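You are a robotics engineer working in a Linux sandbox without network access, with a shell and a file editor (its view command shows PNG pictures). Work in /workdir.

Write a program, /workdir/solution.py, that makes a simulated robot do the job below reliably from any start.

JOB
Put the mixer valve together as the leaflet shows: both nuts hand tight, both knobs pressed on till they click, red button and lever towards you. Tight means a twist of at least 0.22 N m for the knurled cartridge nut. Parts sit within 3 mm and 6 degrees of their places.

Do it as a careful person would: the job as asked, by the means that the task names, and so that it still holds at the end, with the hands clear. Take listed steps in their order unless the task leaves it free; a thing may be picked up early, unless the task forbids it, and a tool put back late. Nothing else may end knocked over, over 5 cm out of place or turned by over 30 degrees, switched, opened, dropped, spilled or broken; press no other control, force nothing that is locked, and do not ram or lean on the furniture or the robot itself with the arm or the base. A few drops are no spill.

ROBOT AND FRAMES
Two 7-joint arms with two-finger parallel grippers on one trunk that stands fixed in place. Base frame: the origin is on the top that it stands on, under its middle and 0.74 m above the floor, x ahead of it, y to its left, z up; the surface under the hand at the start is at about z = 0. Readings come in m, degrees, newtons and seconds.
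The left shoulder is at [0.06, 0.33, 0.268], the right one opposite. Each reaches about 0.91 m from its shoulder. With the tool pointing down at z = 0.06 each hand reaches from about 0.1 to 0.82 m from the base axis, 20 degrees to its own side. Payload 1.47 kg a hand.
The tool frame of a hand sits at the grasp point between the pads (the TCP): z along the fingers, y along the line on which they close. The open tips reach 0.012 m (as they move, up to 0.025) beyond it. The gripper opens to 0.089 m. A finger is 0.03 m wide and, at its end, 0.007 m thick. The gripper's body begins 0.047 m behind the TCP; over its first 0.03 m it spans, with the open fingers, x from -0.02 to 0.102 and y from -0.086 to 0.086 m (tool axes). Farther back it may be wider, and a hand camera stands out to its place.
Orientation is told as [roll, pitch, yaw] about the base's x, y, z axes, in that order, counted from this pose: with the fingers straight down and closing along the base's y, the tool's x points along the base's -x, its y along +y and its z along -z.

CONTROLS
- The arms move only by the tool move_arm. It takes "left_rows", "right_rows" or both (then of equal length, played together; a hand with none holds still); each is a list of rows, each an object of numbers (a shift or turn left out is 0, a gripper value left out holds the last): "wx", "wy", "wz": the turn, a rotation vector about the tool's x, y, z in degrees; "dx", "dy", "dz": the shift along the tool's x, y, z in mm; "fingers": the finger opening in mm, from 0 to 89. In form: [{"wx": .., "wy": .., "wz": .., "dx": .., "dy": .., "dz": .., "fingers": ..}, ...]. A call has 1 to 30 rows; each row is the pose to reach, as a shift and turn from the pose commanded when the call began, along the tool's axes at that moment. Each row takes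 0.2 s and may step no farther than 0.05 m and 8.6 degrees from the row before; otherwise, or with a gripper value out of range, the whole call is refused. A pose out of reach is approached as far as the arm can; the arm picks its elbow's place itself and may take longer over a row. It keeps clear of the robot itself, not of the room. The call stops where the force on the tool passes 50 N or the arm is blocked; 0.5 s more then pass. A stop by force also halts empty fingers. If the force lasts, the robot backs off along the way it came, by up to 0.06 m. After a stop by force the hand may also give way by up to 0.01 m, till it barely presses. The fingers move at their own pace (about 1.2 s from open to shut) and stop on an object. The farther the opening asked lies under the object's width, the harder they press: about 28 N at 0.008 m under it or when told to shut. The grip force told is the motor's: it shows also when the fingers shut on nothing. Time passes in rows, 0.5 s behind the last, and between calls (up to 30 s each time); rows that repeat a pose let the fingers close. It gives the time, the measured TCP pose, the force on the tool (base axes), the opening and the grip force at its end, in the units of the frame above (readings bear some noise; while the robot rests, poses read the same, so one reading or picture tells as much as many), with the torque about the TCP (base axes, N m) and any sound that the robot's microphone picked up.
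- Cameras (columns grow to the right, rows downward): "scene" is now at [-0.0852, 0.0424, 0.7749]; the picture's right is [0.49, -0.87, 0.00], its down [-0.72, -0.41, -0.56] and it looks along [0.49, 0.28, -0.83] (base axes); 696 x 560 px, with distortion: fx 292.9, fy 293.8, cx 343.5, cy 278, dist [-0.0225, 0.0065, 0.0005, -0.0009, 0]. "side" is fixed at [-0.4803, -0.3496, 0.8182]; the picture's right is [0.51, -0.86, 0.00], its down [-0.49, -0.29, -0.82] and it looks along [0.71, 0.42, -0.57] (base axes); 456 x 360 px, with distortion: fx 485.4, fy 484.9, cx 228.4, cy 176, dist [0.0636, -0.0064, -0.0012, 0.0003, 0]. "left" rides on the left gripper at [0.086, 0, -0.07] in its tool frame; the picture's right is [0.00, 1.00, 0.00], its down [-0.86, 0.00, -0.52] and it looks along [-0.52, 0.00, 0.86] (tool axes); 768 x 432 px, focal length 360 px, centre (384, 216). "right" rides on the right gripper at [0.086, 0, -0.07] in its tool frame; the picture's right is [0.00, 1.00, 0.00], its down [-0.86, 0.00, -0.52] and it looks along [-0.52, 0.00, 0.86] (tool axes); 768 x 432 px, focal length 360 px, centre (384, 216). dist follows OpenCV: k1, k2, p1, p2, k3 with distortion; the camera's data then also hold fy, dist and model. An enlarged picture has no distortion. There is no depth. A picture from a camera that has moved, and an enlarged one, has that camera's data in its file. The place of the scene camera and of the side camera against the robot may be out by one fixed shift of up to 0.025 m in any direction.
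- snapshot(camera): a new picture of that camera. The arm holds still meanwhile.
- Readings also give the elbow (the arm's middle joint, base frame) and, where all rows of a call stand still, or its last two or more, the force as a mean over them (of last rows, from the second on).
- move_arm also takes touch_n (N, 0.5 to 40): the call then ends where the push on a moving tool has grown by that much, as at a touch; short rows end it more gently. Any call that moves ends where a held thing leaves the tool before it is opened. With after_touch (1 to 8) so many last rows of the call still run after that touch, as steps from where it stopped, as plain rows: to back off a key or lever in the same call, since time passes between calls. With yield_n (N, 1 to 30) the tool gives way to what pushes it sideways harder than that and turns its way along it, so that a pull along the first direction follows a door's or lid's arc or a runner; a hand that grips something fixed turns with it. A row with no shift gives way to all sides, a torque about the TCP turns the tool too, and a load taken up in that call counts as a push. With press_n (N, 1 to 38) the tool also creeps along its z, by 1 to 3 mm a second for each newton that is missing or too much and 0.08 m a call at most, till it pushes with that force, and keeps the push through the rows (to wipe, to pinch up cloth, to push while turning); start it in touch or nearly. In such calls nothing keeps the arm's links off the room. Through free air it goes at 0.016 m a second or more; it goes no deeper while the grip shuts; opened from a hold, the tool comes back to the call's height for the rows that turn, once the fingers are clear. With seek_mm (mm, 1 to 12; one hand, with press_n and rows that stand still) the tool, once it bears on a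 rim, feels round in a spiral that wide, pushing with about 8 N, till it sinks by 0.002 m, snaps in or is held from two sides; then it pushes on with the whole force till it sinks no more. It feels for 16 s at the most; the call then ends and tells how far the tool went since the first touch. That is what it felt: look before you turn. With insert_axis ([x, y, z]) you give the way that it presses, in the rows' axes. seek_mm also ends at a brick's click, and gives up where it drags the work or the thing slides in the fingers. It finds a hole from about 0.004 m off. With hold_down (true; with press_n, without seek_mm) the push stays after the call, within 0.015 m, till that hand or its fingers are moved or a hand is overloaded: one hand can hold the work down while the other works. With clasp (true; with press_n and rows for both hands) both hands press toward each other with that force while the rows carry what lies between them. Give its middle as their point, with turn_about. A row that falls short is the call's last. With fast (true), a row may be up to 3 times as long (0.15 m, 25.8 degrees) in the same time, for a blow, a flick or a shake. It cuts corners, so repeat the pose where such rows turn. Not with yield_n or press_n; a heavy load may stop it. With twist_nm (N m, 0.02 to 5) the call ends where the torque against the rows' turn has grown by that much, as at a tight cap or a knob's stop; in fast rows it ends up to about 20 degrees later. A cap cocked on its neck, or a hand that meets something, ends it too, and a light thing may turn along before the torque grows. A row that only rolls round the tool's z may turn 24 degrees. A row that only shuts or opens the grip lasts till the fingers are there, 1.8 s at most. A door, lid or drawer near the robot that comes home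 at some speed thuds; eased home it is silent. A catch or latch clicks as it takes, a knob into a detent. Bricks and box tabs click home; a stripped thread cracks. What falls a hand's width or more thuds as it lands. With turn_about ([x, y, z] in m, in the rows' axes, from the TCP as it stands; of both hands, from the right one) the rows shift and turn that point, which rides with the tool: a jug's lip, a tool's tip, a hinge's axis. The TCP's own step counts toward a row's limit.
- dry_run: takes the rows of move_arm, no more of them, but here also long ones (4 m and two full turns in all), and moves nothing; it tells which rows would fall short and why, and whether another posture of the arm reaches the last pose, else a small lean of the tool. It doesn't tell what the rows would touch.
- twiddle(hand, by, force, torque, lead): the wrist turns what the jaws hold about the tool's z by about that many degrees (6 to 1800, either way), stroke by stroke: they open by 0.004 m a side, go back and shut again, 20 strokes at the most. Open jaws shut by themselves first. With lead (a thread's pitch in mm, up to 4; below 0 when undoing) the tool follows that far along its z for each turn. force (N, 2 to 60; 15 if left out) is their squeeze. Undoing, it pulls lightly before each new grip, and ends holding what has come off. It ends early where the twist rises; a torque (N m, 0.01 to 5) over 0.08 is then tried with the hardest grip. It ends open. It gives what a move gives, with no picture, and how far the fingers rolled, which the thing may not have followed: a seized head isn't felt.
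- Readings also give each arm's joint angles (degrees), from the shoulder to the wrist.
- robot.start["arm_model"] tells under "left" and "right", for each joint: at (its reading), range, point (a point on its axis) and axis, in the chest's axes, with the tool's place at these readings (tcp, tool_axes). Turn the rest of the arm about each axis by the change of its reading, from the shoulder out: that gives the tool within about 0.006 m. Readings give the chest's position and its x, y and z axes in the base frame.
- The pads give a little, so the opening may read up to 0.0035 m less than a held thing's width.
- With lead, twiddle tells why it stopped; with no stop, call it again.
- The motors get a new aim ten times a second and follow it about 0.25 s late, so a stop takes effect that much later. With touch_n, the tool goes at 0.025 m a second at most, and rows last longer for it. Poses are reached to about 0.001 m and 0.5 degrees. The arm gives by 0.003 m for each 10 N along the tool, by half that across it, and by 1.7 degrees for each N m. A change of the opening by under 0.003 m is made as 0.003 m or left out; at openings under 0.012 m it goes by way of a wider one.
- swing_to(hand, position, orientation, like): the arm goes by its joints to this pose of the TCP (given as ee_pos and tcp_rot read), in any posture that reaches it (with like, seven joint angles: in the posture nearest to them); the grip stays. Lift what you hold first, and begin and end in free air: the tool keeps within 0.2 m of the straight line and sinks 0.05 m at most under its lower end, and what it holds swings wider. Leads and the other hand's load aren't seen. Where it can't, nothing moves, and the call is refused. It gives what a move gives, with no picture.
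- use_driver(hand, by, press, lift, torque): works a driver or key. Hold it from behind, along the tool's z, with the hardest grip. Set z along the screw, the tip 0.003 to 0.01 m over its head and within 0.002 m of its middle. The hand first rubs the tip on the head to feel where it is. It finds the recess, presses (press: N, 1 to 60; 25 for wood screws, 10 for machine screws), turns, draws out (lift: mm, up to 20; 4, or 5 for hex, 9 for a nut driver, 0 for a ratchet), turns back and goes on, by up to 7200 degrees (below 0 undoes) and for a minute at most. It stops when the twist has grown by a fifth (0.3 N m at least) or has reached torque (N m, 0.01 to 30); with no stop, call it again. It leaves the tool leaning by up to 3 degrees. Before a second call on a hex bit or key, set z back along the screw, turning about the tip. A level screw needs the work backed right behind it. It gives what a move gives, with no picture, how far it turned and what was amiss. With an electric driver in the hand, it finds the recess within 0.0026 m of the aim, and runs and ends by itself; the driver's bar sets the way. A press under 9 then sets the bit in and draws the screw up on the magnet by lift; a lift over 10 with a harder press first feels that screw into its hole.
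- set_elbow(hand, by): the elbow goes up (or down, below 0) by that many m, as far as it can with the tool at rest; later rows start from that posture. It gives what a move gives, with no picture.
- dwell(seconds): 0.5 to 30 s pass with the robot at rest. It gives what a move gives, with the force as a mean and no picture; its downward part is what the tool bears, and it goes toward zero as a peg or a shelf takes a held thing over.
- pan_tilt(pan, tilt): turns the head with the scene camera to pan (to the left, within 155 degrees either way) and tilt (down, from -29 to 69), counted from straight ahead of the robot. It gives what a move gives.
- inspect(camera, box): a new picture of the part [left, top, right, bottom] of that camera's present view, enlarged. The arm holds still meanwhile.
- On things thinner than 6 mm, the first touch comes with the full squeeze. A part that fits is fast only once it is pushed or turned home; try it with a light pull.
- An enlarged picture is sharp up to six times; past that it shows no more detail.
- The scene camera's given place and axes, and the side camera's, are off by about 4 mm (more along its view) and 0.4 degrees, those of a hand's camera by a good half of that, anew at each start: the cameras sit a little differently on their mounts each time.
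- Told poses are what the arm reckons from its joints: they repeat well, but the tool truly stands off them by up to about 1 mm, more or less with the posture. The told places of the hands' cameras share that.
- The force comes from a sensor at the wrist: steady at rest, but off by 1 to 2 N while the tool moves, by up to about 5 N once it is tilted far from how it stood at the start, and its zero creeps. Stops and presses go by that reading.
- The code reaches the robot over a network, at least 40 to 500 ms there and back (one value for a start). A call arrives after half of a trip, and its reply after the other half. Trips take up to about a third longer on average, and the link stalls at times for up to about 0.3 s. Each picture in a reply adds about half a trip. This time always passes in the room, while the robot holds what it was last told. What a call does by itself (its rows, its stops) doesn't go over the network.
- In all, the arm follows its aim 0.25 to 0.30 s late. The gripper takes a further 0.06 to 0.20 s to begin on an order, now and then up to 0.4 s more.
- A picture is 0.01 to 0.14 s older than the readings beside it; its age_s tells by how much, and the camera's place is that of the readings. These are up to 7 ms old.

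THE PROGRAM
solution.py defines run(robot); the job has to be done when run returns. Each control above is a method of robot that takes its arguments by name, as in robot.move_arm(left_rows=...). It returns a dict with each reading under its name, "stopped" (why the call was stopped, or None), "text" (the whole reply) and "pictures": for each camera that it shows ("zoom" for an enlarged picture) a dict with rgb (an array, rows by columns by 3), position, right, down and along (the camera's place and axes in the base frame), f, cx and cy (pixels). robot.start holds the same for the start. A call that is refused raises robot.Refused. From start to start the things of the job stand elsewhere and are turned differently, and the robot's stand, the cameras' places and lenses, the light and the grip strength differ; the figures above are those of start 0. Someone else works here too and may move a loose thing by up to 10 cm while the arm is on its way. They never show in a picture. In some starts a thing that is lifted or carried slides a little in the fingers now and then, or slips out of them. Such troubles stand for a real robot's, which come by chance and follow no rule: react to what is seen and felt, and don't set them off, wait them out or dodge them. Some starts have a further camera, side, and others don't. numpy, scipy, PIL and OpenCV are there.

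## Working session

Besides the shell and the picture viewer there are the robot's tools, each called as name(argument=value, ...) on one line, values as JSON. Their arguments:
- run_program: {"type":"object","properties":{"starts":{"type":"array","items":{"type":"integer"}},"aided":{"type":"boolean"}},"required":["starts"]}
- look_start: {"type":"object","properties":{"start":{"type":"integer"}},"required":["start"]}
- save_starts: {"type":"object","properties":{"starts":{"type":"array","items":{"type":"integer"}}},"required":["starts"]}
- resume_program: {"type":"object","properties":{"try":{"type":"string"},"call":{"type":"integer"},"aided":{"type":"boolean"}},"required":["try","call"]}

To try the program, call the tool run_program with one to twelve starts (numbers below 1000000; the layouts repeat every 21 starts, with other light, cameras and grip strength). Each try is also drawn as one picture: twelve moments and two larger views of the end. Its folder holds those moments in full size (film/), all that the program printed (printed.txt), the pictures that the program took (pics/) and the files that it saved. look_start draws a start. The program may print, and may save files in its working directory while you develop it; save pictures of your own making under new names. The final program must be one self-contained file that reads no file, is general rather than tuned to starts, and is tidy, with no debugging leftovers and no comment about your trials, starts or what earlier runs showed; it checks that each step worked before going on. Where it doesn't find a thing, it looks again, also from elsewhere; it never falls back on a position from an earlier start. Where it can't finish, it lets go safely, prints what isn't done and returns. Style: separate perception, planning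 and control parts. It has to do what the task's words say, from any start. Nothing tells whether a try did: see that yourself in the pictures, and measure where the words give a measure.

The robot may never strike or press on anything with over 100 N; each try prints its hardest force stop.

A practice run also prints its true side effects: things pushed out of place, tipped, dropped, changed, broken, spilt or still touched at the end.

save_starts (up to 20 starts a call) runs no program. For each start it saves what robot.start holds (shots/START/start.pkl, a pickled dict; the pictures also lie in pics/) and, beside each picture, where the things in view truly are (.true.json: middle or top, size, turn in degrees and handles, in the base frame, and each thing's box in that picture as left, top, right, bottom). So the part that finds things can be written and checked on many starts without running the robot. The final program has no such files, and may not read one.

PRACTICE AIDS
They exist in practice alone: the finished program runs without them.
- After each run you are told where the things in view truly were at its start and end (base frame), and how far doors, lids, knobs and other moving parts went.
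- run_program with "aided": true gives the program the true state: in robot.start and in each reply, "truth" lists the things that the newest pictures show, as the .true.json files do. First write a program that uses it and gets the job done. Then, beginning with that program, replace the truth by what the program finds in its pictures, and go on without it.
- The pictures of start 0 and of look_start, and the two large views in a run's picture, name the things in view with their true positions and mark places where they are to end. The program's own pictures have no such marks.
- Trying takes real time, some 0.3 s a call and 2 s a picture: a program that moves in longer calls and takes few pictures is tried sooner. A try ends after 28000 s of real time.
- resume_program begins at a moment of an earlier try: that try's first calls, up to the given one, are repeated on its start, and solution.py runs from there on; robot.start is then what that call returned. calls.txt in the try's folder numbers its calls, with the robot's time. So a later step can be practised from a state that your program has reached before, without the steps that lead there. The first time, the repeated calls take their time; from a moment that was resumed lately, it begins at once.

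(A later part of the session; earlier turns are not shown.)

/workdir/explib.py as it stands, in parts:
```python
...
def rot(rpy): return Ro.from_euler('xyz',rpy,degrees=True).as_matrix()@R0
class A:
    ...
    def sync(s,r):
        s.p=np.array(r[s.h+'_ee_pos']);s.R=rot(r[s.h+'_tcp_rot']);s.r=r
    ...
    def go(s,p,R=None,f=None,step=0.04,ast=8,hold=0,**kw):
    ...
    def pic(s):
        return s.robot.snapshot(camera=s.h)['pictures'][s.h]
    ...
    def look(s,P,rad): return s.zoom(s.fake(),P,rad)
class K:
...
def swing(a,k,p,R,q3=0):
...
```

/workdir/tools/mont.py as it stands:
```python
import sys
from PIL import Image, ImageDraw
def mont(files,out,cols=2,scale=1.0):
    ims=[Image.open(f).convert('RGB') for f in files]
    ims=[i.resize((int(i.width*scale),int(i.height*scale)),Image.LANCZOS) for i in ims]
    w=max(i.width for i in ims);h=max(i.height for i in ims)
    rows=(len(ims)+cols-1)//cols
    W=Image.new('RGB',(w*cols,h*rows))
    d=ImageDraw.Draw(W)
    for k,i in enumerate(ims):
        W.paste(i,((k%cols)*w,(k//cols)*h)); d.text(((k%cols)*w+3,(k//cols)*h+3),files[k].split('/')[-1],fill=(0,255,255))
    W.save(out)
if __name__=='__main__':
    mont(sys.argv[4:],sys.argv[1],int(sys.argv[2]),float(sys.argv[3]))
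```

View /tmp/a.png

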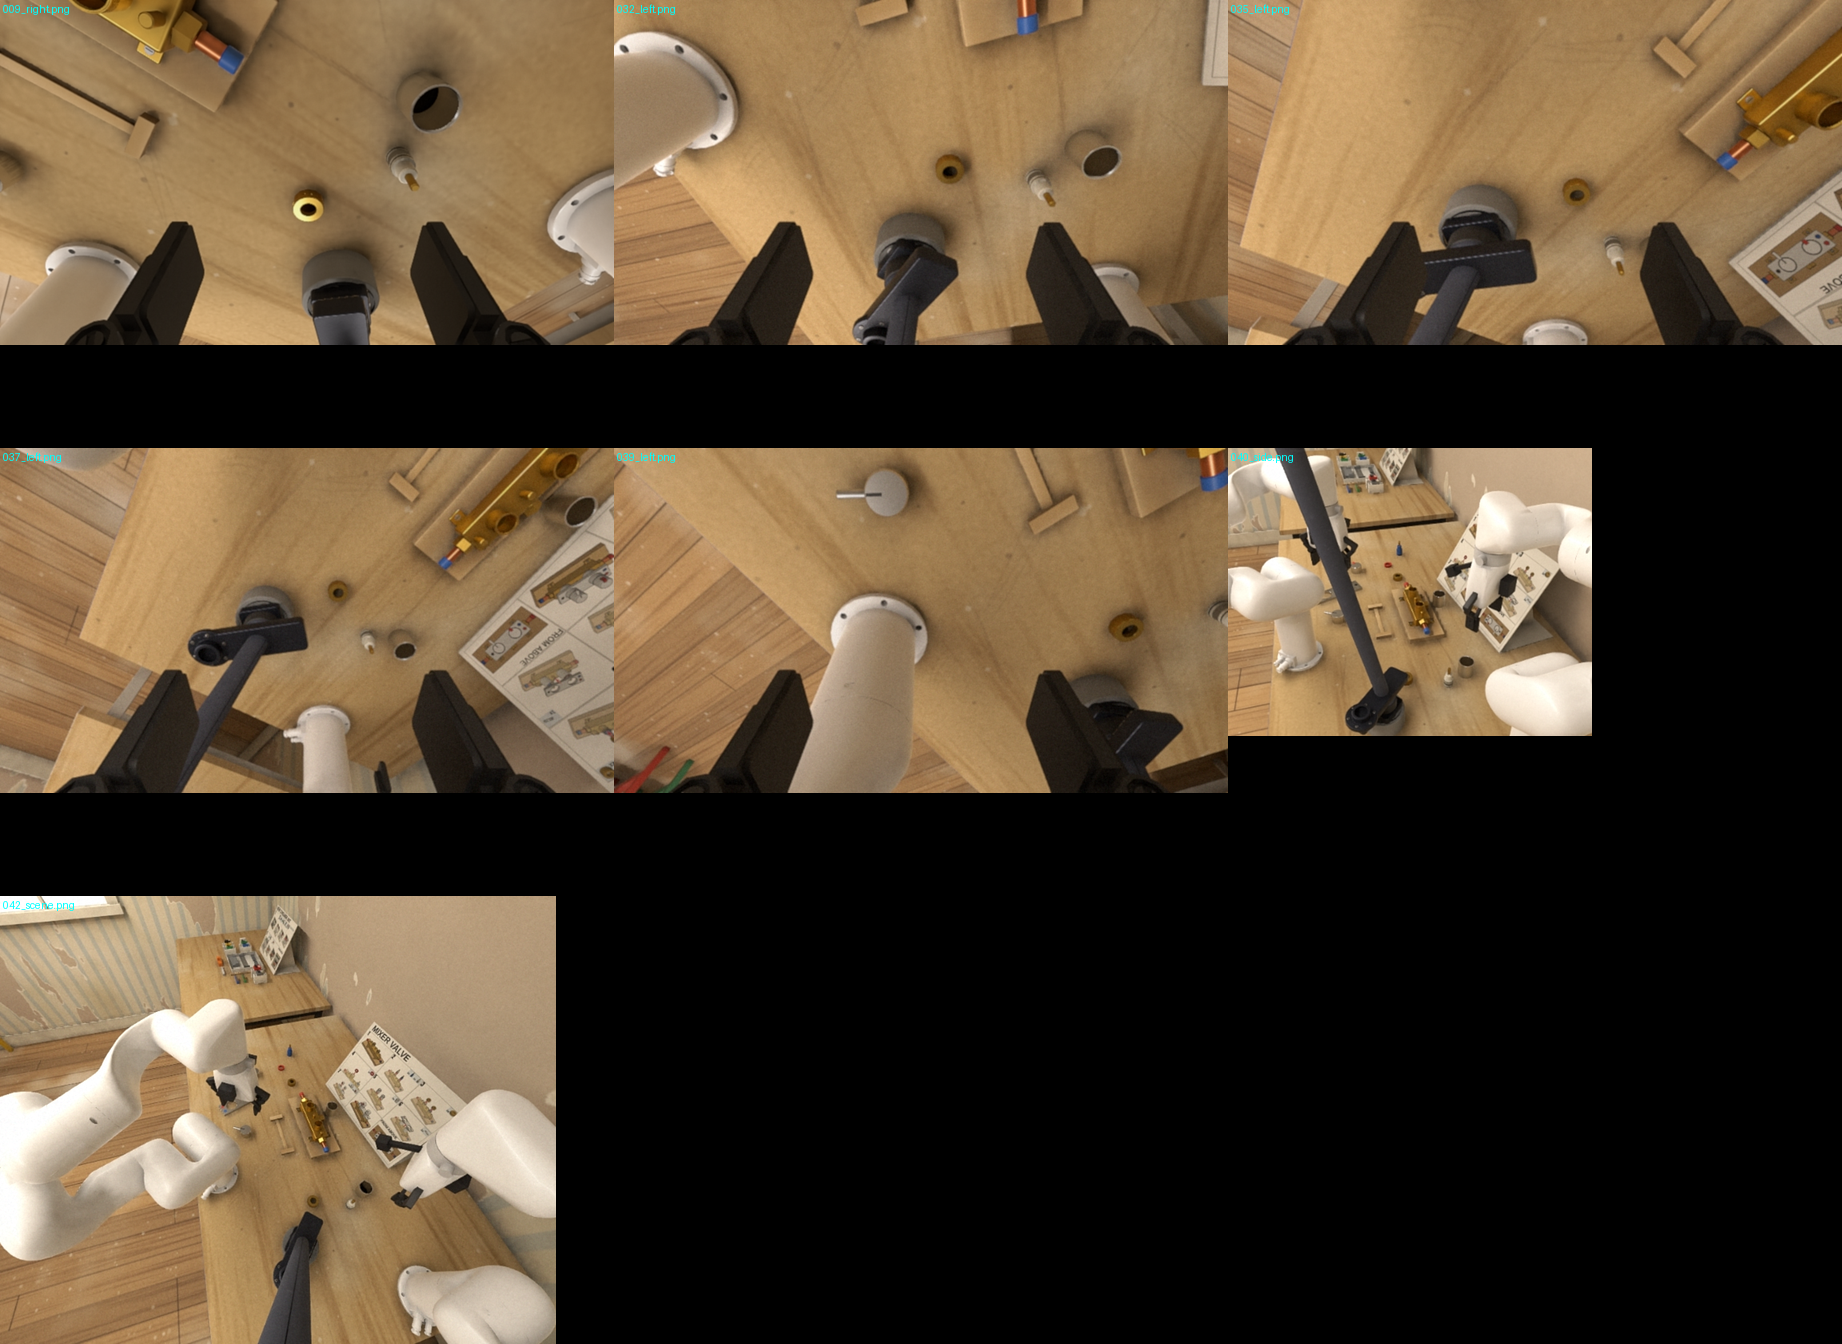

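```bash
cd /workdir; cat >> explib.py <<'E'
def fine(a,p,R=None,n=2):
    if R is not None and np.ndim(R)==0:R=rot([0,0,R])
    if R is None:R=a.R
    a.go(p,R,hold=1)
    for _ in range(n):
        pm=np.array(a.r[a.h+'_ee_pos']);Rm=rot(a.r[a.h+'_tcp_rot'])
        if np.linalg.norm(pm-p)<0.00015 and Ro.from_matrix(R@Rm.T).magnitude()<0.002:break
        a.go(a.p+np.array(p)-pm,R@Rm.T@a.R,hold=1)
def grip(a,f): a.go(a.p,a.R,f=f)
def B(a,tag=''):
    r=a.r;h=a.h
    print(tag,r['time'],(np.array(r[h+'_ee_pos'])*1000).round(1),r[h+'_tcp_rot'],'F',r[h+'_contact_force'],'M',r[h+'_moment'],'w',r[h+'_width'],r[h+'_gripper_force'],r['stopped'],[l for l in r['text'].split('\n') if not l.startswith(('left','right','chest','head','time','stopped'))])
def bore(s): return np.array([0.3953,0.1406,0])+s*0.042*np.array([np.cos(np.radians(-135.2)),np.sin(np.radians(-135.2)),0])
Z=np.array([0,0,1.])
E
cat > solution.py <<'E'
import sys,os,time
sys.path.insert(0,'/workdir')
import numpy as np
from explib import *
np.set_printoptions(precision=1,suppress=True,linewidth=200)
def run(robot):
    L=A(robot,'left');Rr=A(robot,'right');KL=K(robot.start,'left');KR=K(robot.start,'right')
    swing(Rr,KR,[0.2,-0.15,0.33],0)
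    swing(L,KL,[0.6,0.4,0.2],-135)
    c=np.array([0.7048,0.3982,0])
    L.go(c+Z*.12,f=40);B(L);fine(L,c+Z*.1);B(L,'fine')
    L.go(c+Z*.054,touch_n=8);B(L,'down');L.look(c+Z*.03,.04)
    grip(L,0);B(L,'grip');L.look(c+Z*.03,.04)
    L.go(c+Z*.17);B(L,'lift');L.look(L.p-Z*.025,.04)
    b=bore(1)
    swing(L,KL,b+Z*.17,-135)
    fine(L,b+Z*.135);B(L,'hover');L.pic();L.look(b+Z*.085,.04)
    L.go(b+Z*.09,touch_n=5);B(L,'ins');L.look(b+Z*.07,.04)
    L.go(L.p,hold=6,press_n=15);L.sync(L.r);B(L,'press');L.look(b+Z*.07,.04)
    grip(L,34);B(L,'open');L.go(b+Z*.18);L.look(b+Z*.08,.04)
    c=np.array([0.5452,0.3068,0])
    swing(L,KL,c+Z*.18,-135);L.go(c+Z*.08,f=52);fine(L,c+Z*.06)
    L.go(c+Z*.030,touch_n=8);B(L,'down');L.look(c+Z*.01,.03)
    grip(L,0);B(L,'grip');L.look(c+Z*.01,.03)
    L.go(c+Z*.17);B(L,'lift');L.look(L.p-Z*.02,.03)
    swing(L,KL,b+Z*.17,-135)
    fine(L,b+Z*.145);B(L,'hover');L.pic();L.look(b+Z*.11,.04)
    L.go(b+Z*.09,touch_n=4);B(L,'ins');L.look(b+Z*.07,.04)
    L.r=robot.dwell(seconds=.5);B(L,'dwell')
E
```

```text
(no output)
```

run_program(starts=[0], aided=true)

```text
start 0: the program ran to its end; ended at 48 s after 45 calls; force stops 0; side effects: bv heat nut is still touched; picture: runs/007_start0/film.png
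truly, at the start (base frame, m): white thermostatic cartridge middle [0.178, -0.085, 0.031], turned 144.0 degrees; chrome sleeve middle [0.485, 0.102, 0.023], turned -135.0 degrees; blue flow cartridge middle [0.705, 0.399, 0.031], turned 117.0 degrees; chrome sleeve middle [0.241, -0.106, 0.023], turned -159.0 degrees; red stop ring middle [0.605, 0.391, 0.005], turned -111.0 degrees; chrome face plate middle [0.355, 0.444, 0.005], turned -26.0 degrees; knurled cartridge nut middle [0.545, 0.307, 0.008], turned -95.0 degrees; temperature knob middle [0.51, 0.475, 0.015], turned 154.0 degrees; knurled cartridge nut middle [0.134, 0.019, 0.008], turned 37.0 degrees; lever knob middle [0.237, 0.354, 0.015], turned -168.0 degrees; leaflet middle [0.563, -0.05, 0.133], turned -127.0 degrees
truly, at the end (base frame, m): white thermostatic cartridge middle [0.178, -0.085, 0.031], turned 144.0 degrees; chrome sleeve middle [0.485, 0.102, 0.023], turned -135.0 degrees; blue flow cartridge middle [0.366, 0.111, 0.079], turned 117.0 degrees; chrome sleeve middle [0.241, -0.106, 0.023], turned -159.0 degrees; red stop ring middle [0.605, 0.391, 0.005], turned -111.0 degrees; chrome face plate middle [0.355, 0.444, 0.005], turned -26.0 degrees; knurled cartridge nut middle [0.366, 0.112, 0.078], turned -92.0 degrees; temperature knob middle [0.51, 0.475, 0.015], turned 154.0 degrees; knurled cartridge nut middle [0.134, 0.019, 0.008], turned 37.0 degrees; lever knob middle [0.237, 0.354, 0.015], turned -168.0 degrees; leaflet middle [0.563, -0.05, 0.133], turned -127.0 degrees
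 6.1 [705.6 398.2 120.1] [-0.1, -0.1, -135.2] F [0.2, -0.1, 0.2] M [0.01, 0.02, 0.01] w 0.04 0.1 None []
fine 9.1 [705.5 399.  100.3] [0.0, 0.0, -134.7] F [0.0, -0.2, -0.2] M [0.03, 0.0, 0.01] w 0.04 0.2 None []
down 11.6 [704.5 398.1  53.7] [0.0, -0.1, -134.7] F [0.1, 0.2, 0.0] M [-0.02, 0.02, 0.01] w 0.04 0.0 None []
grip 13.1 [704.5 398.1  53.8] [0.0, -0.1, -134.7] F [0.1, 0.3, 0.1] M [-0.03, 0.03, 0.01] w 0.0181 27.9 None []
lift 14.5 [704.4 397.9 170. ] [0.0, 0.0, -134.7] F [0.1, -0.3, -0.2] M [0.05, 0.02, 0.0] w 0.0181 27.5 None []
hover 19.8 [366.1 111.7 135. ] [-0.4, 0.0, -135.0] F [-0.2, -0.3, -0.3] M [0.05, -0.04, 0.01] w 0.0181 27.5 None []
ins 22.3 [366.  110.9 101.6] [-0.3, 0.0, -135.0] F [-0.3, -0.3, 0.9] M [0.0, 0.02, 0.01] w 0.0181 28.0 stopped in row 2 (left hand): the force on the tool changed by as much as was asked; the commanded pose now lies on the row's line, as far along as the tool got []
press 24.4 [366.5 110.4 101.5] [-0.3, 0.0, -135.1] F [-5.0, 1.9, 13.7] M [0.07, 0.1, 0.03] w 0.0181 27.9 None []
open 26.1 [366.3 110.6 101.5] [-0.4, 0.0, -135.0] F [0.3, -0.3, -0.1] M [0.04, 0.04, 0.01] w 0.0337 0.1 None []
down 36.3 [545.  307.   30.3] [0.0, -0.1, -135.0] F [0.3, -0.1, -0.2] M [0.02, 0.04, 0.01] w 0.0514 0.1 None []
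grip 37.8 [545.2 307.2  30.4] [0.1, 0.3, -135.1] F [0.0, 0.1, 0.1] M [0.02, 0.0, 0.01] w 0.0352 27.8 None []
lift 39.3 [545.1 306.5 170.2] [0.1, 0.2, -135.1] F [0.1, -0.4, -0.6] M [0.05, 0.02, 0.01] w 0.0352 28.2 None []
hover 44.0 [365.8 111.1 145.3] [0.0, -0.1, -135.0] F [0.2, -0.1, -0.7] M [0.01, 0.03, 0.02] w 0.0352 27.9 None []
ins 46.9 [366.3 111.  100.7] [0.0, -0.1, -135.0] F [0.1, -0.1, 1.0] M [0.04, 0.02, -0.02] w 0.0348 27.7 stopped in row 2 (left hand): the force on the tool changed by as much as was asked; the commanded pose now lies on the row's line, as far along as the tool got []
dwell 48.0 [366.3 111.  100.7] [0.0, -0.1, -135.1] F [0.2, -0.1, 0.3] M [0.02, 0.04, -0.02] w 0.0348 27.7 None []
```

```bash
cd /workdir; R=$(ls -d runs/* | tail -1); head -12 $R/printed.txt | cut -c1-330; tail -1 $R/calls.txt; python3 tools/mont.py /tmp/a.png 3 0.75 $(ls $R/pics/*.png | grep -v /000_)
```

```text
 6.1 [705.6 398.2 120.1] [-0.1, -0.1, -135.2] F [0.2, -0.1, 0.2] M [0.01, 0.02, 0.01] w 0.04 0.1 None []
fine 9.1 [705.5 399.  100.3] [0.0, 0.0, -134.7] F [0.0, -0.2, -0.2] M [0.03, 0.0, 0.01] w 0.04 0.2 None []
down 11.6 [704.5 398.1  53.7] [0.0, -0.1, -134.7] F [0.1, 0.2, 0.0] M [-0.02, 0.02, 0.01] w 0.04 0.0 None []
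grip 13.1 [704.5 398.1  53.8] [0.0, -0.1, -134.7] F [0.1, 0.3, 0.1] M [-0.03, 0.03, 0.01] w 0.0181 27.9 None []
lift 14.5 [704.4 397.9 170. ] [0.0, 0.0, -134.7] F [0.1, -0.3, -0.2] M [0.05, 0.02, 0.0] w 0.0181 27.5 None []
hover 19.8 [366.1 111.7 135. ] [-0.4, 0.0, -135.0] F [-0.2, -0.3, -0.3] M [0.05, -0.04, 0.01] w 0.0181 27.5 None []
ins 22.3 [366.  110.9 101.6] [-0.3, 0.0, -135.0] F [-0.3, -0.3, 0.9] M [0.0, 0.02, 0.01] w 0.0181 28.0 stopped in row 2 (left hand): the force on the tool changed by as much as was asked; the commanded pose now lies on the row's line, as far along as the tool got []
press 24.4 [366.5 110.4 101.5] [-0.3, 0.0, -135.1] F [-5.0, 1.9, 13.7] M [0.07, 0.1, 0.03] w 0.0181 27.9 None []
open 26.1 [366.3 110.6 101.5] [-0.4, 0.0, -135.0] F [0.3, -0.3, -0.1] M [0.04, 0.04, 0.01] w 0.0337 0.1 None []
down 36.3 [545.  307.   30.3] [0.0, -0.1, -135.0] F [0.3, -0.1, -0.2] M [0.02, 0.04, 0.01] w 0.0514 0.1 None []
grip 37.8 [545.2 307.2  30.4] [0.1, 0.3, -135.1] F [0.0, 0.1, 0.1] M [0.02, 0.0, 0.01] w 0.0352 27.8 None []
lift 39.3 [545.1 306.5 170.2] [0.1, 0.2, -135.1] F [0.1, -0.4, -0.6] M [0.05, 0.02, 0.01] w 0.0352 28.2 None []
45 48.0 s dwell
```

View /tmp/a.png

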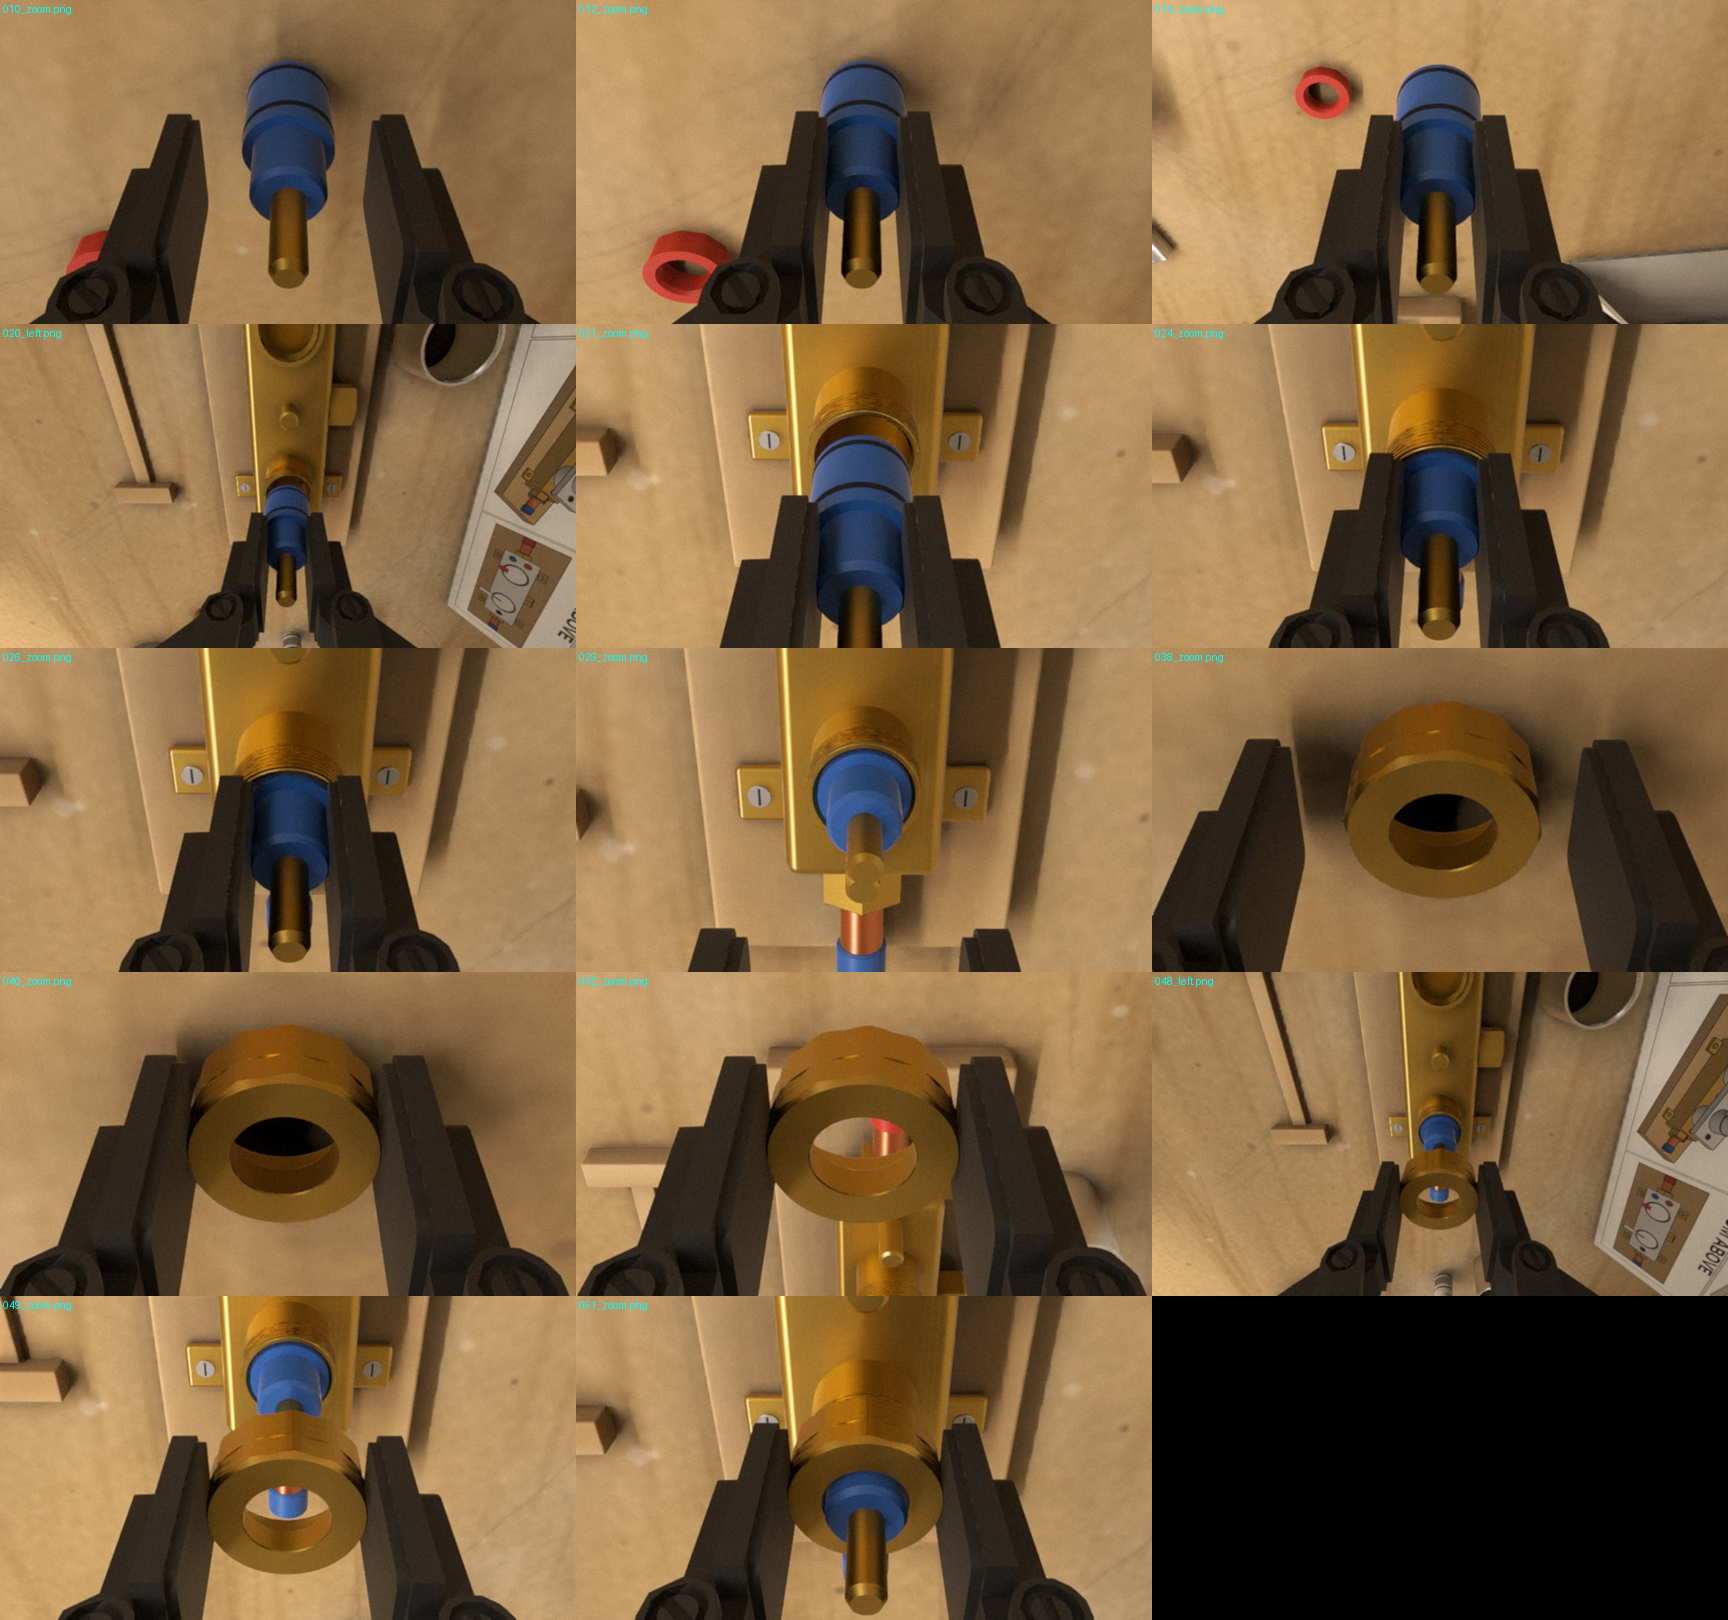

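```bash
cd /workdir; cat >> explib.py <<'E'
def tr(r,*names):
    for t in r.get('truth',[]):
        if any(n in t['name'] for n in names) and np.hypot(t['centre'][0]-.395,t['centre'][1]-.14)<.07: print('   ',t['name'],t['centre'],t['yaw'],t['tilt'],t['foot_top_z'])
E
cat > solution.py <<'E'
import sys,os,time
sys.path.insert(0,'/workdir')
import numpy as np
from explib import *
np.set_printoptions(precision=1,suppress=True,linewidth=200)
def run(robot):
    L=A(robot,'left');Rr=A(robot,'right')
    b=bore(1)
    for k in range(5):
        t=time.time()
        L.r=robot.twiddle(hand='left',by=360,force=25,torque=0.3,lead=1.5);B(L,'tw');L.sync(L.r);print(time.time()-t,L.r['left_joint angles'],[l for l in L.r['text'].split('\n') if l.startswith('left')][8:])
        tr(L.look(b+Z*.07,.04),'nut','cartridge')
E
```

```text
(no output)
```

resume_program(try="007_start0", call=45, aided=true)

```text
start 0: the program ran to its end; ended at 155 s after 10 calls; force stops 0; side effects: none; picture: runs/008_start0/film.png
truly, at the start (base frame, m): white thermostatic cartridge middle [0.178, -0.085, 0.031], turned 144.0 degrees; chrome sleeve middle [0.485, 0.102, 0.023], turned -135.0 degrees; blue flow cartridge middle [0.705, 0.399, 0.031], turned 117.0 degrees; chrome sleeve middle [0.241, -0.106, 0.023], turned -159.0 degrees; red stop ring middle [0.605, 0.391, 0.005], turned -111.0 degrees; chrome face plate middle [0.355, 0.444, 0.005], turned -26.0 degrees; knurled cartridge nut middle [0.545, 0.307, 0.008], turned -95.0 degrees; temperature knob middle [0.51, 0.475, 0.015], turned 154.0 degrees; knurled cartridge nut middle [0.134, 0.019, 0.008], turned 37.0 degrees; lever knob middle [0.237, 0.354, 0.015], turned -168.0 degrees; leaflet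 middle [0.563, -0.05, 0.133], turned -127.0 degrees
truly, at the end (base frame, m): white thermostatic cartridge middle [0.178, -0.085, 0.031], turned 144.0 degrees; chrome sleeve middle [0.485, 0.102, 0.023], turned -135.0 degrees; blue flow cartridge middle [0.366, 0.111, 0.079], turned 117.0 degrees; chrome sleeve middle [0.241, -0.106, 0.023], turned -159.0 degrees; red stop ring middle [0.605, 0.391, 0.005], turned -111.0 degrees; chrome face plate middle [0.355, 0.444, 0.005], turned -26.0 degrees; knurled cartridge nut middle [0.366, 0.112, 0.074], turned -109.0 degrees; temperature knob middle [0.51, 0.475, 0.015], turned 154.0 degrees; knurled cartridge nut middle [0.134, 0.019, 0.008], turned 37.0 degrees; lever knob middle [0.237, 0.354, 0.015], turned -168.0 degrees; leaflet middle [0.563, -0.05, 0.133], turned -127.0 degrees
tw 68.0 [365.9 111.1  99.4] [-0.4, -0.1, 45.3] F [0.2, -0.2, 0.1] M [0.03, 0.02, 0.01] w 0.0525 0.1 None ['fingers rolled: 360.0', 'strokes: 3']
45.078394174575806 [37.4, -5.5, -1.8, 146.9, -0.3, 38.2, -98.9] ['left_elbow: [0.0799, 0.317, 0.5651]']
    blue flow cartridge [0.366, 0.111, 0.079] 117.0 0 [0.048, 0.111]
    knurled cartridge nut [0.366, 0.112, 0.077] -91.0 0 [0.069, 0.085]
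tw 97.9 [365.7 110.8  97.9] [-0.7, -0.1, 44.9] F [0.2, -0.3, -0.2] M [0.04, 0.03, 0.01] w 0.0525 0.1 None ['fingers rolled: 360.0', 'strokes: 3']
65.28789353370667 [31.5, -5.5, 4.1, 147.3, 0.7, 37.5, -100.0] ['left_elbow: [0.0778, 0.3139, 0.5649]']
    blue flow cartridge [0.366, 0.111, 0.079] 117.0 0 [0.048, 0.111]
    knurled cartridge nut [0.366, 0.112, 0.075] -90.0 0 [0.067, 0.083]
tw 127.4 [366.5 111.2  96.4] [-0.6, -0.1, 44.6] F [0.3, 0.0, -0.3] M [0.0, 0.04, 0.0] w 0.0525 0.0 None ['fingers rolled: 360.0', 'strokes: 3']
59.52091693878174 [28.2, -5.2, 7.4, 147.1, 1.0, 37.4, -100.6] ['left_elbow: [0.079, 0.3121, 0.565]']
    blue flow cartridge [0.366, 0.111, 0.079] 117.0 0 [0.048, 0.111]
    knurled cartridge nut [0.366, 0.112, 0.074] -90.0 0 [0.066, 0.082]
tw 141.5 [366.9 111.7  96.2] [-0.4, -0.3, 26.9] F [0.3, -0.1, 0.1] M [0.01, 0.04, 0.0] w 0.0525 0.0 the twist at the wrist rose to the torque asked for ['fingers rolled: 10.0', 'strokes: 2']
36.77498984336853 [29.0, -5.1, 6.5, 147.0, 0.8, 37.5, -118.2] ['left_elbow: [0.0799, 0.3121, 0.5639]']
    blue flow cartridge [0.366, 0.111, 0.079] 117.0 0 [0.048, 0.111]
    knurled cartridge nut [0.366, 0.112, 0.074] -109.0 0 [0.066, 0.082]
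tw 154.4 [367.2 111.6  96. ] [-0.3, -0.2, 25.1] F [0.1, -0.1, 0.2] M [0.0, 0.0, 0.01] w 0.0525 0.2 the twist at the wrist rose to the torque asked for ['fingers rolled: 1.0', 'strokes: 2']
30.82675790786743 [29.0, -4.9, 6.5, 146.9, 0.8, 37.6, -120.1] ['left_elbow: [0.081, 0.3121, 0.564]']
    blue flow cartridge [0.366, 0.111, 0.079] 117.0 0 [0.048, 0.111]
    knurled cartridge nut [0.366, 0.112, 0.074] -109.0 0 [0.066, 0.082]
```

```bash
cd /workdir; cat > solution.py <<'E'
import sys,os,time
sys.path.insert(0,'/workdir')
import numpy as np,pickle
from explib import *
np.set_printoptions(precision=1,suppress=True,linewidth=200)
def run(robot):
    s0=pickle.load(open('/workdir/shots/0/start.pkl','rb'))
    L=A(robot,'left');Rr=A(robot,'right');KL=K(s0,'left');KR=K(s0,'right')
    L.go(L.p+Z*.12);swing(L,KL,[0.4,0.45,0.25],-135)
    a=Rr;b=bore(-1)
    c=np.array([0.178,-0.085,0])
    swing(a,KR,c+Z*.2,-90);a.go(c+Z*.1,f=34);a.go(c+Z*.054,touch_n=8);a.look(c+Z*.03,.04)
    grip(a,0);B(a,'grip');a.go(c+Z*.19);a.look(a.p-Z*.025,.035)
    swing(a,KR,[.3,.08,.19],-135);swing(a,KR,b+Z*.17,-135)
    a.go(b+Z*.135,hold=1);B(a,'hover');a.look(b+Z*.085,.04)
    a.go(b+Z*.09,touch_n=5);B(a,'ins');grip(a,34);a.go(b+Z*.2);tr(a.look(b+Z*.08,.04),'white')
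    c=np.array([0.134,0.019,0])
    swing(a,KR,c+Z*.2,-160);a.go(c+Z*.07,f=52);a.go(c+Z*.030,touch_n=8);B(a,'down')
    grip(a,0);B(a,'grip');a.go(c+Z*.18);a.look(a.p-Z*.02,.03)
    swing(a,KR,b+Z*.17,180)
    a.go(b+Z*.145,hold=1);a.go(b+Z*.09,touch_n=4);B(a,'ins')
    def turn(deg,step,lead=1.5,**kw):
        n=int(np.ceil(abs(deg)/step));rows=[dict(wz=deg*k/n,dz=lead*deg*k/n/360) for k in range(1,n+1)]
        t=time.time();a.r=robot.move_arm(right_rows=rows,**kw);a.sync(a.r);B(a,f'turn {time.time()-t:.0f} {a.r["right_joint angles"][6]}')
    turn(90,12,twist_nm=.15)
    for k in range(4):
        grip(a,48);turn(-130,24,0);turn(-130,24,0);grip(a,0);B(a,'grip')
        if k<3:
            turn(130,16,twist_nm=.15);turn(130,16,twist_nm=.15)
        else:
            turn(150,8,twist_nm=.1)
            for j in range(12):
                turn(30 if abs(a.r['right_moment'][2])<.04 else 3,3,twist_nm=.1)
                if abs(a.r['right_moment'][2])>.33:break
        tr(a.look(b+Z*.08,.04),'nut')
    grip(a,48);a.go(b+Z*.2);tr(a.look(b+Z*.08,.04),'nut')
    a.r=robot.dwell(seconds=.5)
E
```

```text
(no output)
```

resume_program(try="008_start0", call=52, aided=true)

```text
start 0: the program ran to its end; ended at 257 s after 70 calls; force stops 0; side effects: none; picture: runs/009_start0/film.png
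truly, at the start (base frame, m): white thermostatic cartridge middle [0.178, -0.085, 0.031], turned 144.0 degrees; chrome sleeve middle [0.485, 0.102, 0.023], turned -135.0 degrees; blue flow cartridge middle [0.705, 0.399, 0.031], turned 117.0 degrees; chrome sleeve middle [0.241, -0.106, 0.023], turned -159.0 degrees; red stop ring middle [0.605, 0.391, 0.005], turned -111.0 degrees; chrome face plate middle [0.355, 0.444, 0.005], turned -26.0 degrees; knurled cartridge nut middle [0.545, 0.307, 0.008], turned -95.0 degrees; temperature knob middle [0.51, 0.475, 0.015], turned 154.0 degrees; knurled cartridge nut middle [0.134, 0.019, 0.008], turned 37.0 degrees; lever knob middle [0.237, 0.354, 0.015], turned -168.0 degrees; leaflet middle [0.563, -0.05, 0.133], turned -127.0 degrees
truly, at the end (base frame, m): white thermostatic cartridge middle [0.426, 0.171, 0.079], turned 26.0 degrees; chrome sleeve middle [0.485, 0.102, 0.023], turned -135.0 degrees; blue flow cartridge middle [0.366, 0.111, 0.079], turned 117.0 degrees; chrome sleeve middle [0.241, -0.106, 0.023], turned -159.0 degrees; red stop ring middle [0.605, 0.391, 0.005], turned -111.0 degrees; chrome face plate middle [0.355, 0.444, 0.005], turned -26.0 degrees; knurled cartridge nut middle [0.366, 0.112, 0.074], turned -109.0 degrees; temperature knob middle [0.51, 0.475, 0.015], turned 154.0 degrees; knurled cartridge nut middle [0.426, 0.171, 0.078], turned 71.0 degrees; lever knob middle [0.237, 0.354, 0.015], turned -168.0 degrees; leaflet middle [0.563, -0.05, 0.133], turned -127.0 degrees
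7] M [0.01, -0.05, 0.04] w 0.0181 27.8 None []
turn 7 138.8 219.3 [426.2 170.5 111.8] [-0.2, -0.4, 89.6] F [0.8, 0.0, 5.6] M [0.0, -0.02, 0.04] w 0.0181 27.6 None []
    knurled cartridge nut [0.366, 0.112, 0.074] -109.0 0 [0.066, 0.082]
    knurled cartridge nut [0.426, 0.171, 0.078] 98.0 0 [0.07, 0.086]
turn 3 18.6 223.5 [424.7 170.5 109.4] [0.2, -0.2, -140.0] F [0.0, -0.3, -0.2] M [0.05, 0.0, 0.01] w 0.0477 0.1 None []
turn 2 -101.6 225.2 [424.7 170.6 108.9] [0.2, 0.0, -9.6] F [-0.2, -0.1, -0.1] M [0.01, -0.04, 0.0] w 0.0477 0.1 None []
grip 226.9 [425.4 170.4 111.5] [0.1, -0.1, -9.8] F [-0.6, -1.4, 4.8] M [-0.17, -0.01, 0.01] w 0.0181 28.2 None []
turn 11 36.9 231.7 [425.9 171.  111.6] [-0.3, 0.0, -159.9] F [-0.2, 0.3, 4.6] M [0.03, 0.01, 0.02] w 0.0181 27.8 None []
turn 6 64.6 234.3 [426.1 171.  111.6] [-0.2, -0.1, 170.2] F [-0.1, -0.2, 4.7] M [0.07, -0.05, 0.02] w 0.0181 28.1 None []
turn 7 92.5 236.9 [426.  171.  111.6] [-0.1, -0.1, 140.2] F [0.2, -0.2, 4.9] M [-0.03, -0.05, 0.01] w 0.0181 27.7 None []
turn 6 120.5 239.9 [425.9 171.  111.6] [-0.3, -0.2, 110.0] F [-0.2, 0.1, 5.4] M [-0.1, -0.02, 0.02] w 0.0181 27.2 None []
turn 7 148.4 242.8 [426.  170.7 111.6] [-0.1, -0.4, 79.8] F [0.2, -0.6, 5.6] M [-0.01, 0.04, 0.03] w 0.0181 27.6 None []
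turn 6 175.9 245.4 [425.9 171.1 111.6] [0.1, -0.1, 50.1] F [-0.1, -0.6, 6.3] M [-0.03, -0.06, 0.02] w 0.0181 27.4 None []
turn 7 175.4 248.1 [425.4 170.5 111.4] [0.0, -0.2, 23.0] F [-0.2, 0.4, 5.9] M [0.02, 0.01, 0.0] w 0.0181 28.2 None []
turn 3 175.3 249.0 [425.2 170.1 111.4] [0.1, -0.3, 23.0] F [0.4, 1.4, 5.6] M [0.07, 0.0, 0.0] w 0.0181 27.8 None []
turn 2 175.3 249.8 [425.2 170.1 111.4] [0.1, -0.3, 23.0] F [0.4, 1.5, 5.8] M [0.06, -0.02, 0.0] w 0.0181 27.5 None []
turn 2 175.3 250.6 [425.2 170.1 111.4] [0.1, -0.3, 23.0] F [0.4, 1.6, 5.7] M [0.04, -0.02, 0.01] w 0.0181 27.9 None []
turn 2 175.3 251.4 [425.2 170.1 111.4] [0.1, -0.3, 23.0] F [0.5, 1.6, 5.7] M [0.03, -0.01, 0.01] w 0.0181 27.4 None []
turn 2 175.3 252.2 [425.2 170.1 111.4] [0.1, -0.3, 23.0] F [0.5, 1.7, 5.7] M [0.03, -0.02, 0.01] w 0.0181 28.3 None []
turn 2 175.3 253.0 [425.2 170.2 111.4] [0.1, -0.3, 23.0] F [0.5, 1.5, 5.7] M [0.04, -0.02, 0.01] w 0.0181 27.8 None []
    knurled cartridge nut [0.366, 0.112, 0.074] -109.0 0 [0.066, 0.082]
    knurled cartridge nut [0.426, 0.171, 0.078] 71.0 0 [0.07, 0.086]
    knurled cartridge nut [0.366, 0.112, 0.074] -109.0 0 [0.066, 0.082]
    knurled cartridge nut [0.426, 0.171, 0.078] 71.0 0 [0.07, 0.086]
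```

```bash
cd /workdir; R=$(ls -d runs/* | tail -1); head -22 $R/printed.txt | cut -c1-140; tail -1 $R/calls.txt; python3 tools/mont.py /tmp/a.png 3 0.6 $(ls $R/pics/*.png | grep -v /000_ | head -6)
```

```text
grip 154.8 [178.  -85.   54.1] [0.1, -0.1, -89.9] F [0.0, -0.1, 0.2] M [0.02, -0.03, 0.0] w 0.0178 28.0 None []
hover 160.7 [424.6 169.9 134.9] [0.1, -0.1, -134.9] F [0.1, -0.3, -0.7] M [0.05, 0.01, 0.0] w 0.0178 27.4 None []
ins 163.1 [425.4 170.4 102.1] [0.1, 0.0, -134.9] F [0.4, 0.3, 0.6] M [0.03, 0.01, 0.0] w 0.0178 28.2 stopped in row 2 (right hand): the forc
    white thermostatic cartridge [0.425, 0.171, 0.079] 99.0 0 [0.048, 0.111]
down 171.2 [134.   18.7  29.7] [0.1, 0.2, -160.1] F [-0.2, -0.4, -0.2] M [0.06, -0.03, 0.0] w 0.0514 0.1 None []
grip 172.6 [133.9  18.6  30.2] [0.1, 0.2, -160.1] F [-0.1, -0.3, -0.1] M [0.06, -0.02, 0.0] w 0.0348 27.5 None []
ins 179.5 [425.5 170.4 112.3] [0.0, -0.2, 180.0] F [0.1, -0.1, 0.6] M [0.05, -0.02, 0.0] w 0.0348 27.5 stopped in row 2 (right hand): the fo
turn 8 137.4 181.7 [425.  170.2 112.3] [0.1, -0.1, 90.2] F [-0.4, 0.0, 0.7] M [0.04, -0.01, 0.0] w 0.0348 28.0 None []
turn 3 17.5 184.7 [424.6 170.6 111.1] [0.2, -0.3, -139.7] F [-0.1, -0.2, 0.1] M [0.03, -0.01, 0.0] w 0.0485 0.1 None []
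turn 3 -103.4 186.5 [425.6 169.7 111.4] [0.0, 0.0, -9.9] F [-0.2, 0.1, 0.2] M [-0.01, -0.03, 0.01] w 0.0485 0.2 None []
grip 187.9 [426.1 174.2 119.2] [0.9, -0.3, -9.8] F [1.0, 3.8, 6.8] M [0.25, -0.12, 0.01] w 0.017 27.8 None []
turn 15 17.0 191.9 [428.2 168.  119.4] [0.4, 0.3, -139.9] F [-1.7, -7.8, 11.8] M [-0.27, -0.03, 0.04] w 0.0166 28.3 None []
turn 13 137.7 196.1 [422.4 173.  119.9] [0.1, -0.2, 90.4] F [-7.2, -4.0, 13.5] M [-0.04, 0.2, 0.0] w 0.0163 28.0 None []
    knurled cartridge nut [0.366, 0.112, 0.074] -109.0 0 [0.066, 0.082]
    knurled cartridge nut [0.429, 0.172, 0.087] 18.0 21 [0.072, 0.103]
turn 4 17.5 199.8 [425.3 170.2 110.2] [0.0, 0.1, -139.6] F [-0.2, -0.1, -0.1] M [0.03, -0.02, 0.01] w 0.0477 0.0 None []
turn 3 -102.4 201.6 [425.3 170.5 110.8] [0.2, 0.1, -9.8] F [-0.4, 0.3, -0.3] M [-0.04, -0.08, 0.01] w 0.0477 0.1 None []
grip 203.0 [425.1 170.7 110.8] [0.2, 0.1, -9.9] F [-0.2, 0.5, 0.1] M [-0.01, -0.06, 0.0] w 0.0359 28.0 None []
turn 5 18.0 205.6 [425.6 170.1 111.1] [-0.2, 0.3, -140.0] F [1.7, 1.8, 2.1] M [0.04, -0.06, 0.02] w 0.0359 27.3 None []
turn 6 137.9 208.0 [424.9 170.  110.7] [0.1, -0.2, 89.6] F [0.0, -0.3, 3.2] M [0.1, -0.04, 0.02] w 0.0359 27.7 None []
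    knurled cartridge nut [0.366, 0.112, 0.074] -109.0 0 [0.066, 0.082]
    knurled cartridge nut [0.425, 0.173, 0.087] 116.0 21 [0.071, 0.103]
122 256.9 s dwell
```

View /tmp/a.png

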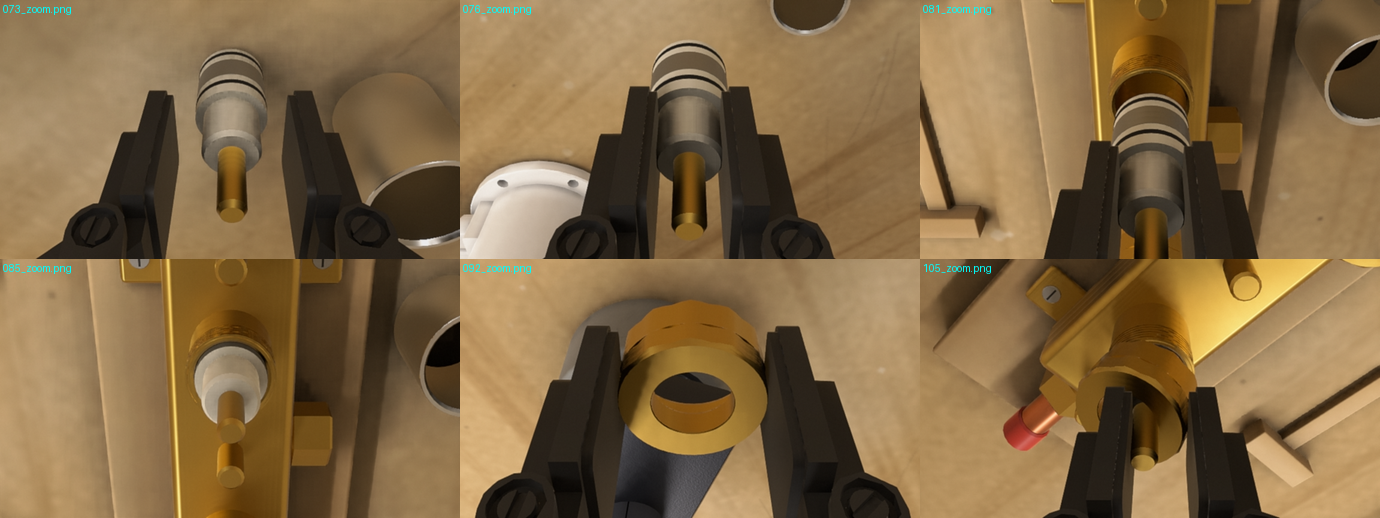

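```bash
cd /workdir; cat > solution.py <<'E'
import sys,os,time
sys.path.insert(0,'/workdir')
import numpy as np,pickle
from explib import *
np.set_printoptions(precision=1,suppress=True,linewidth=200)
def run(robot):
    s0=pickle.load(open('/workdir/shots/0/start.pkl','rb'))
    L=A(robot,'left');Rr=A(robot,'right');KL=K(s0,'left');KR=K(s0,'right')
    a=Rr;b=bore(-1)+[0.0005,0.0005,0]
    swing(a,KR,b+Z*.17,-10);a.go(b+Z*.1005,f=48,hold=1);B(a,'at')
    def turn(deg,step,lead=1.5,**kw):
        n=int(np.ceil(abs(deg)/step));rows=[dict(wz=deg*k/n,dz=lead*deg*k/n/360) for k in range(1,n+1)]
        t=time.time();a.r=robot.move_arm(right_rows=rows,**kw)
        if a.r['stopped']:a.sync(a.r)
        else: a.p=a.p+a.R[:,2]*lead*deg/360e3;a.R=a.R@Ro.from_euler('z',deg,degrees=True).as_matrix()
        if lead:B(a,f'turn {time.time()-t:.0f} {a.r["right_joint angles"][6]}')
    for k in range(5):
        grip(a,0);B(a,'grip')
        if k<4:
            turn(250,16,twist_nm=.15)
        else:
            for j in range(25):
                turn(20 if abs(a.r['right_moment'][2])<.04 else 2,3,twist_nm=.1)
                if abs(a.r['right_moment'][2])>.33:break
        tr(a.look(b+Z*.08,.04),'nut')
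        grip(a,48)
        if k<4: turn(-250,24,0)
    a.go(b+Z*.2);tr(a.look(b+Z*.08,.04),'nut')
    a.r=robot.dwell(seconds=.5)
E
```

```text
(no output)
```

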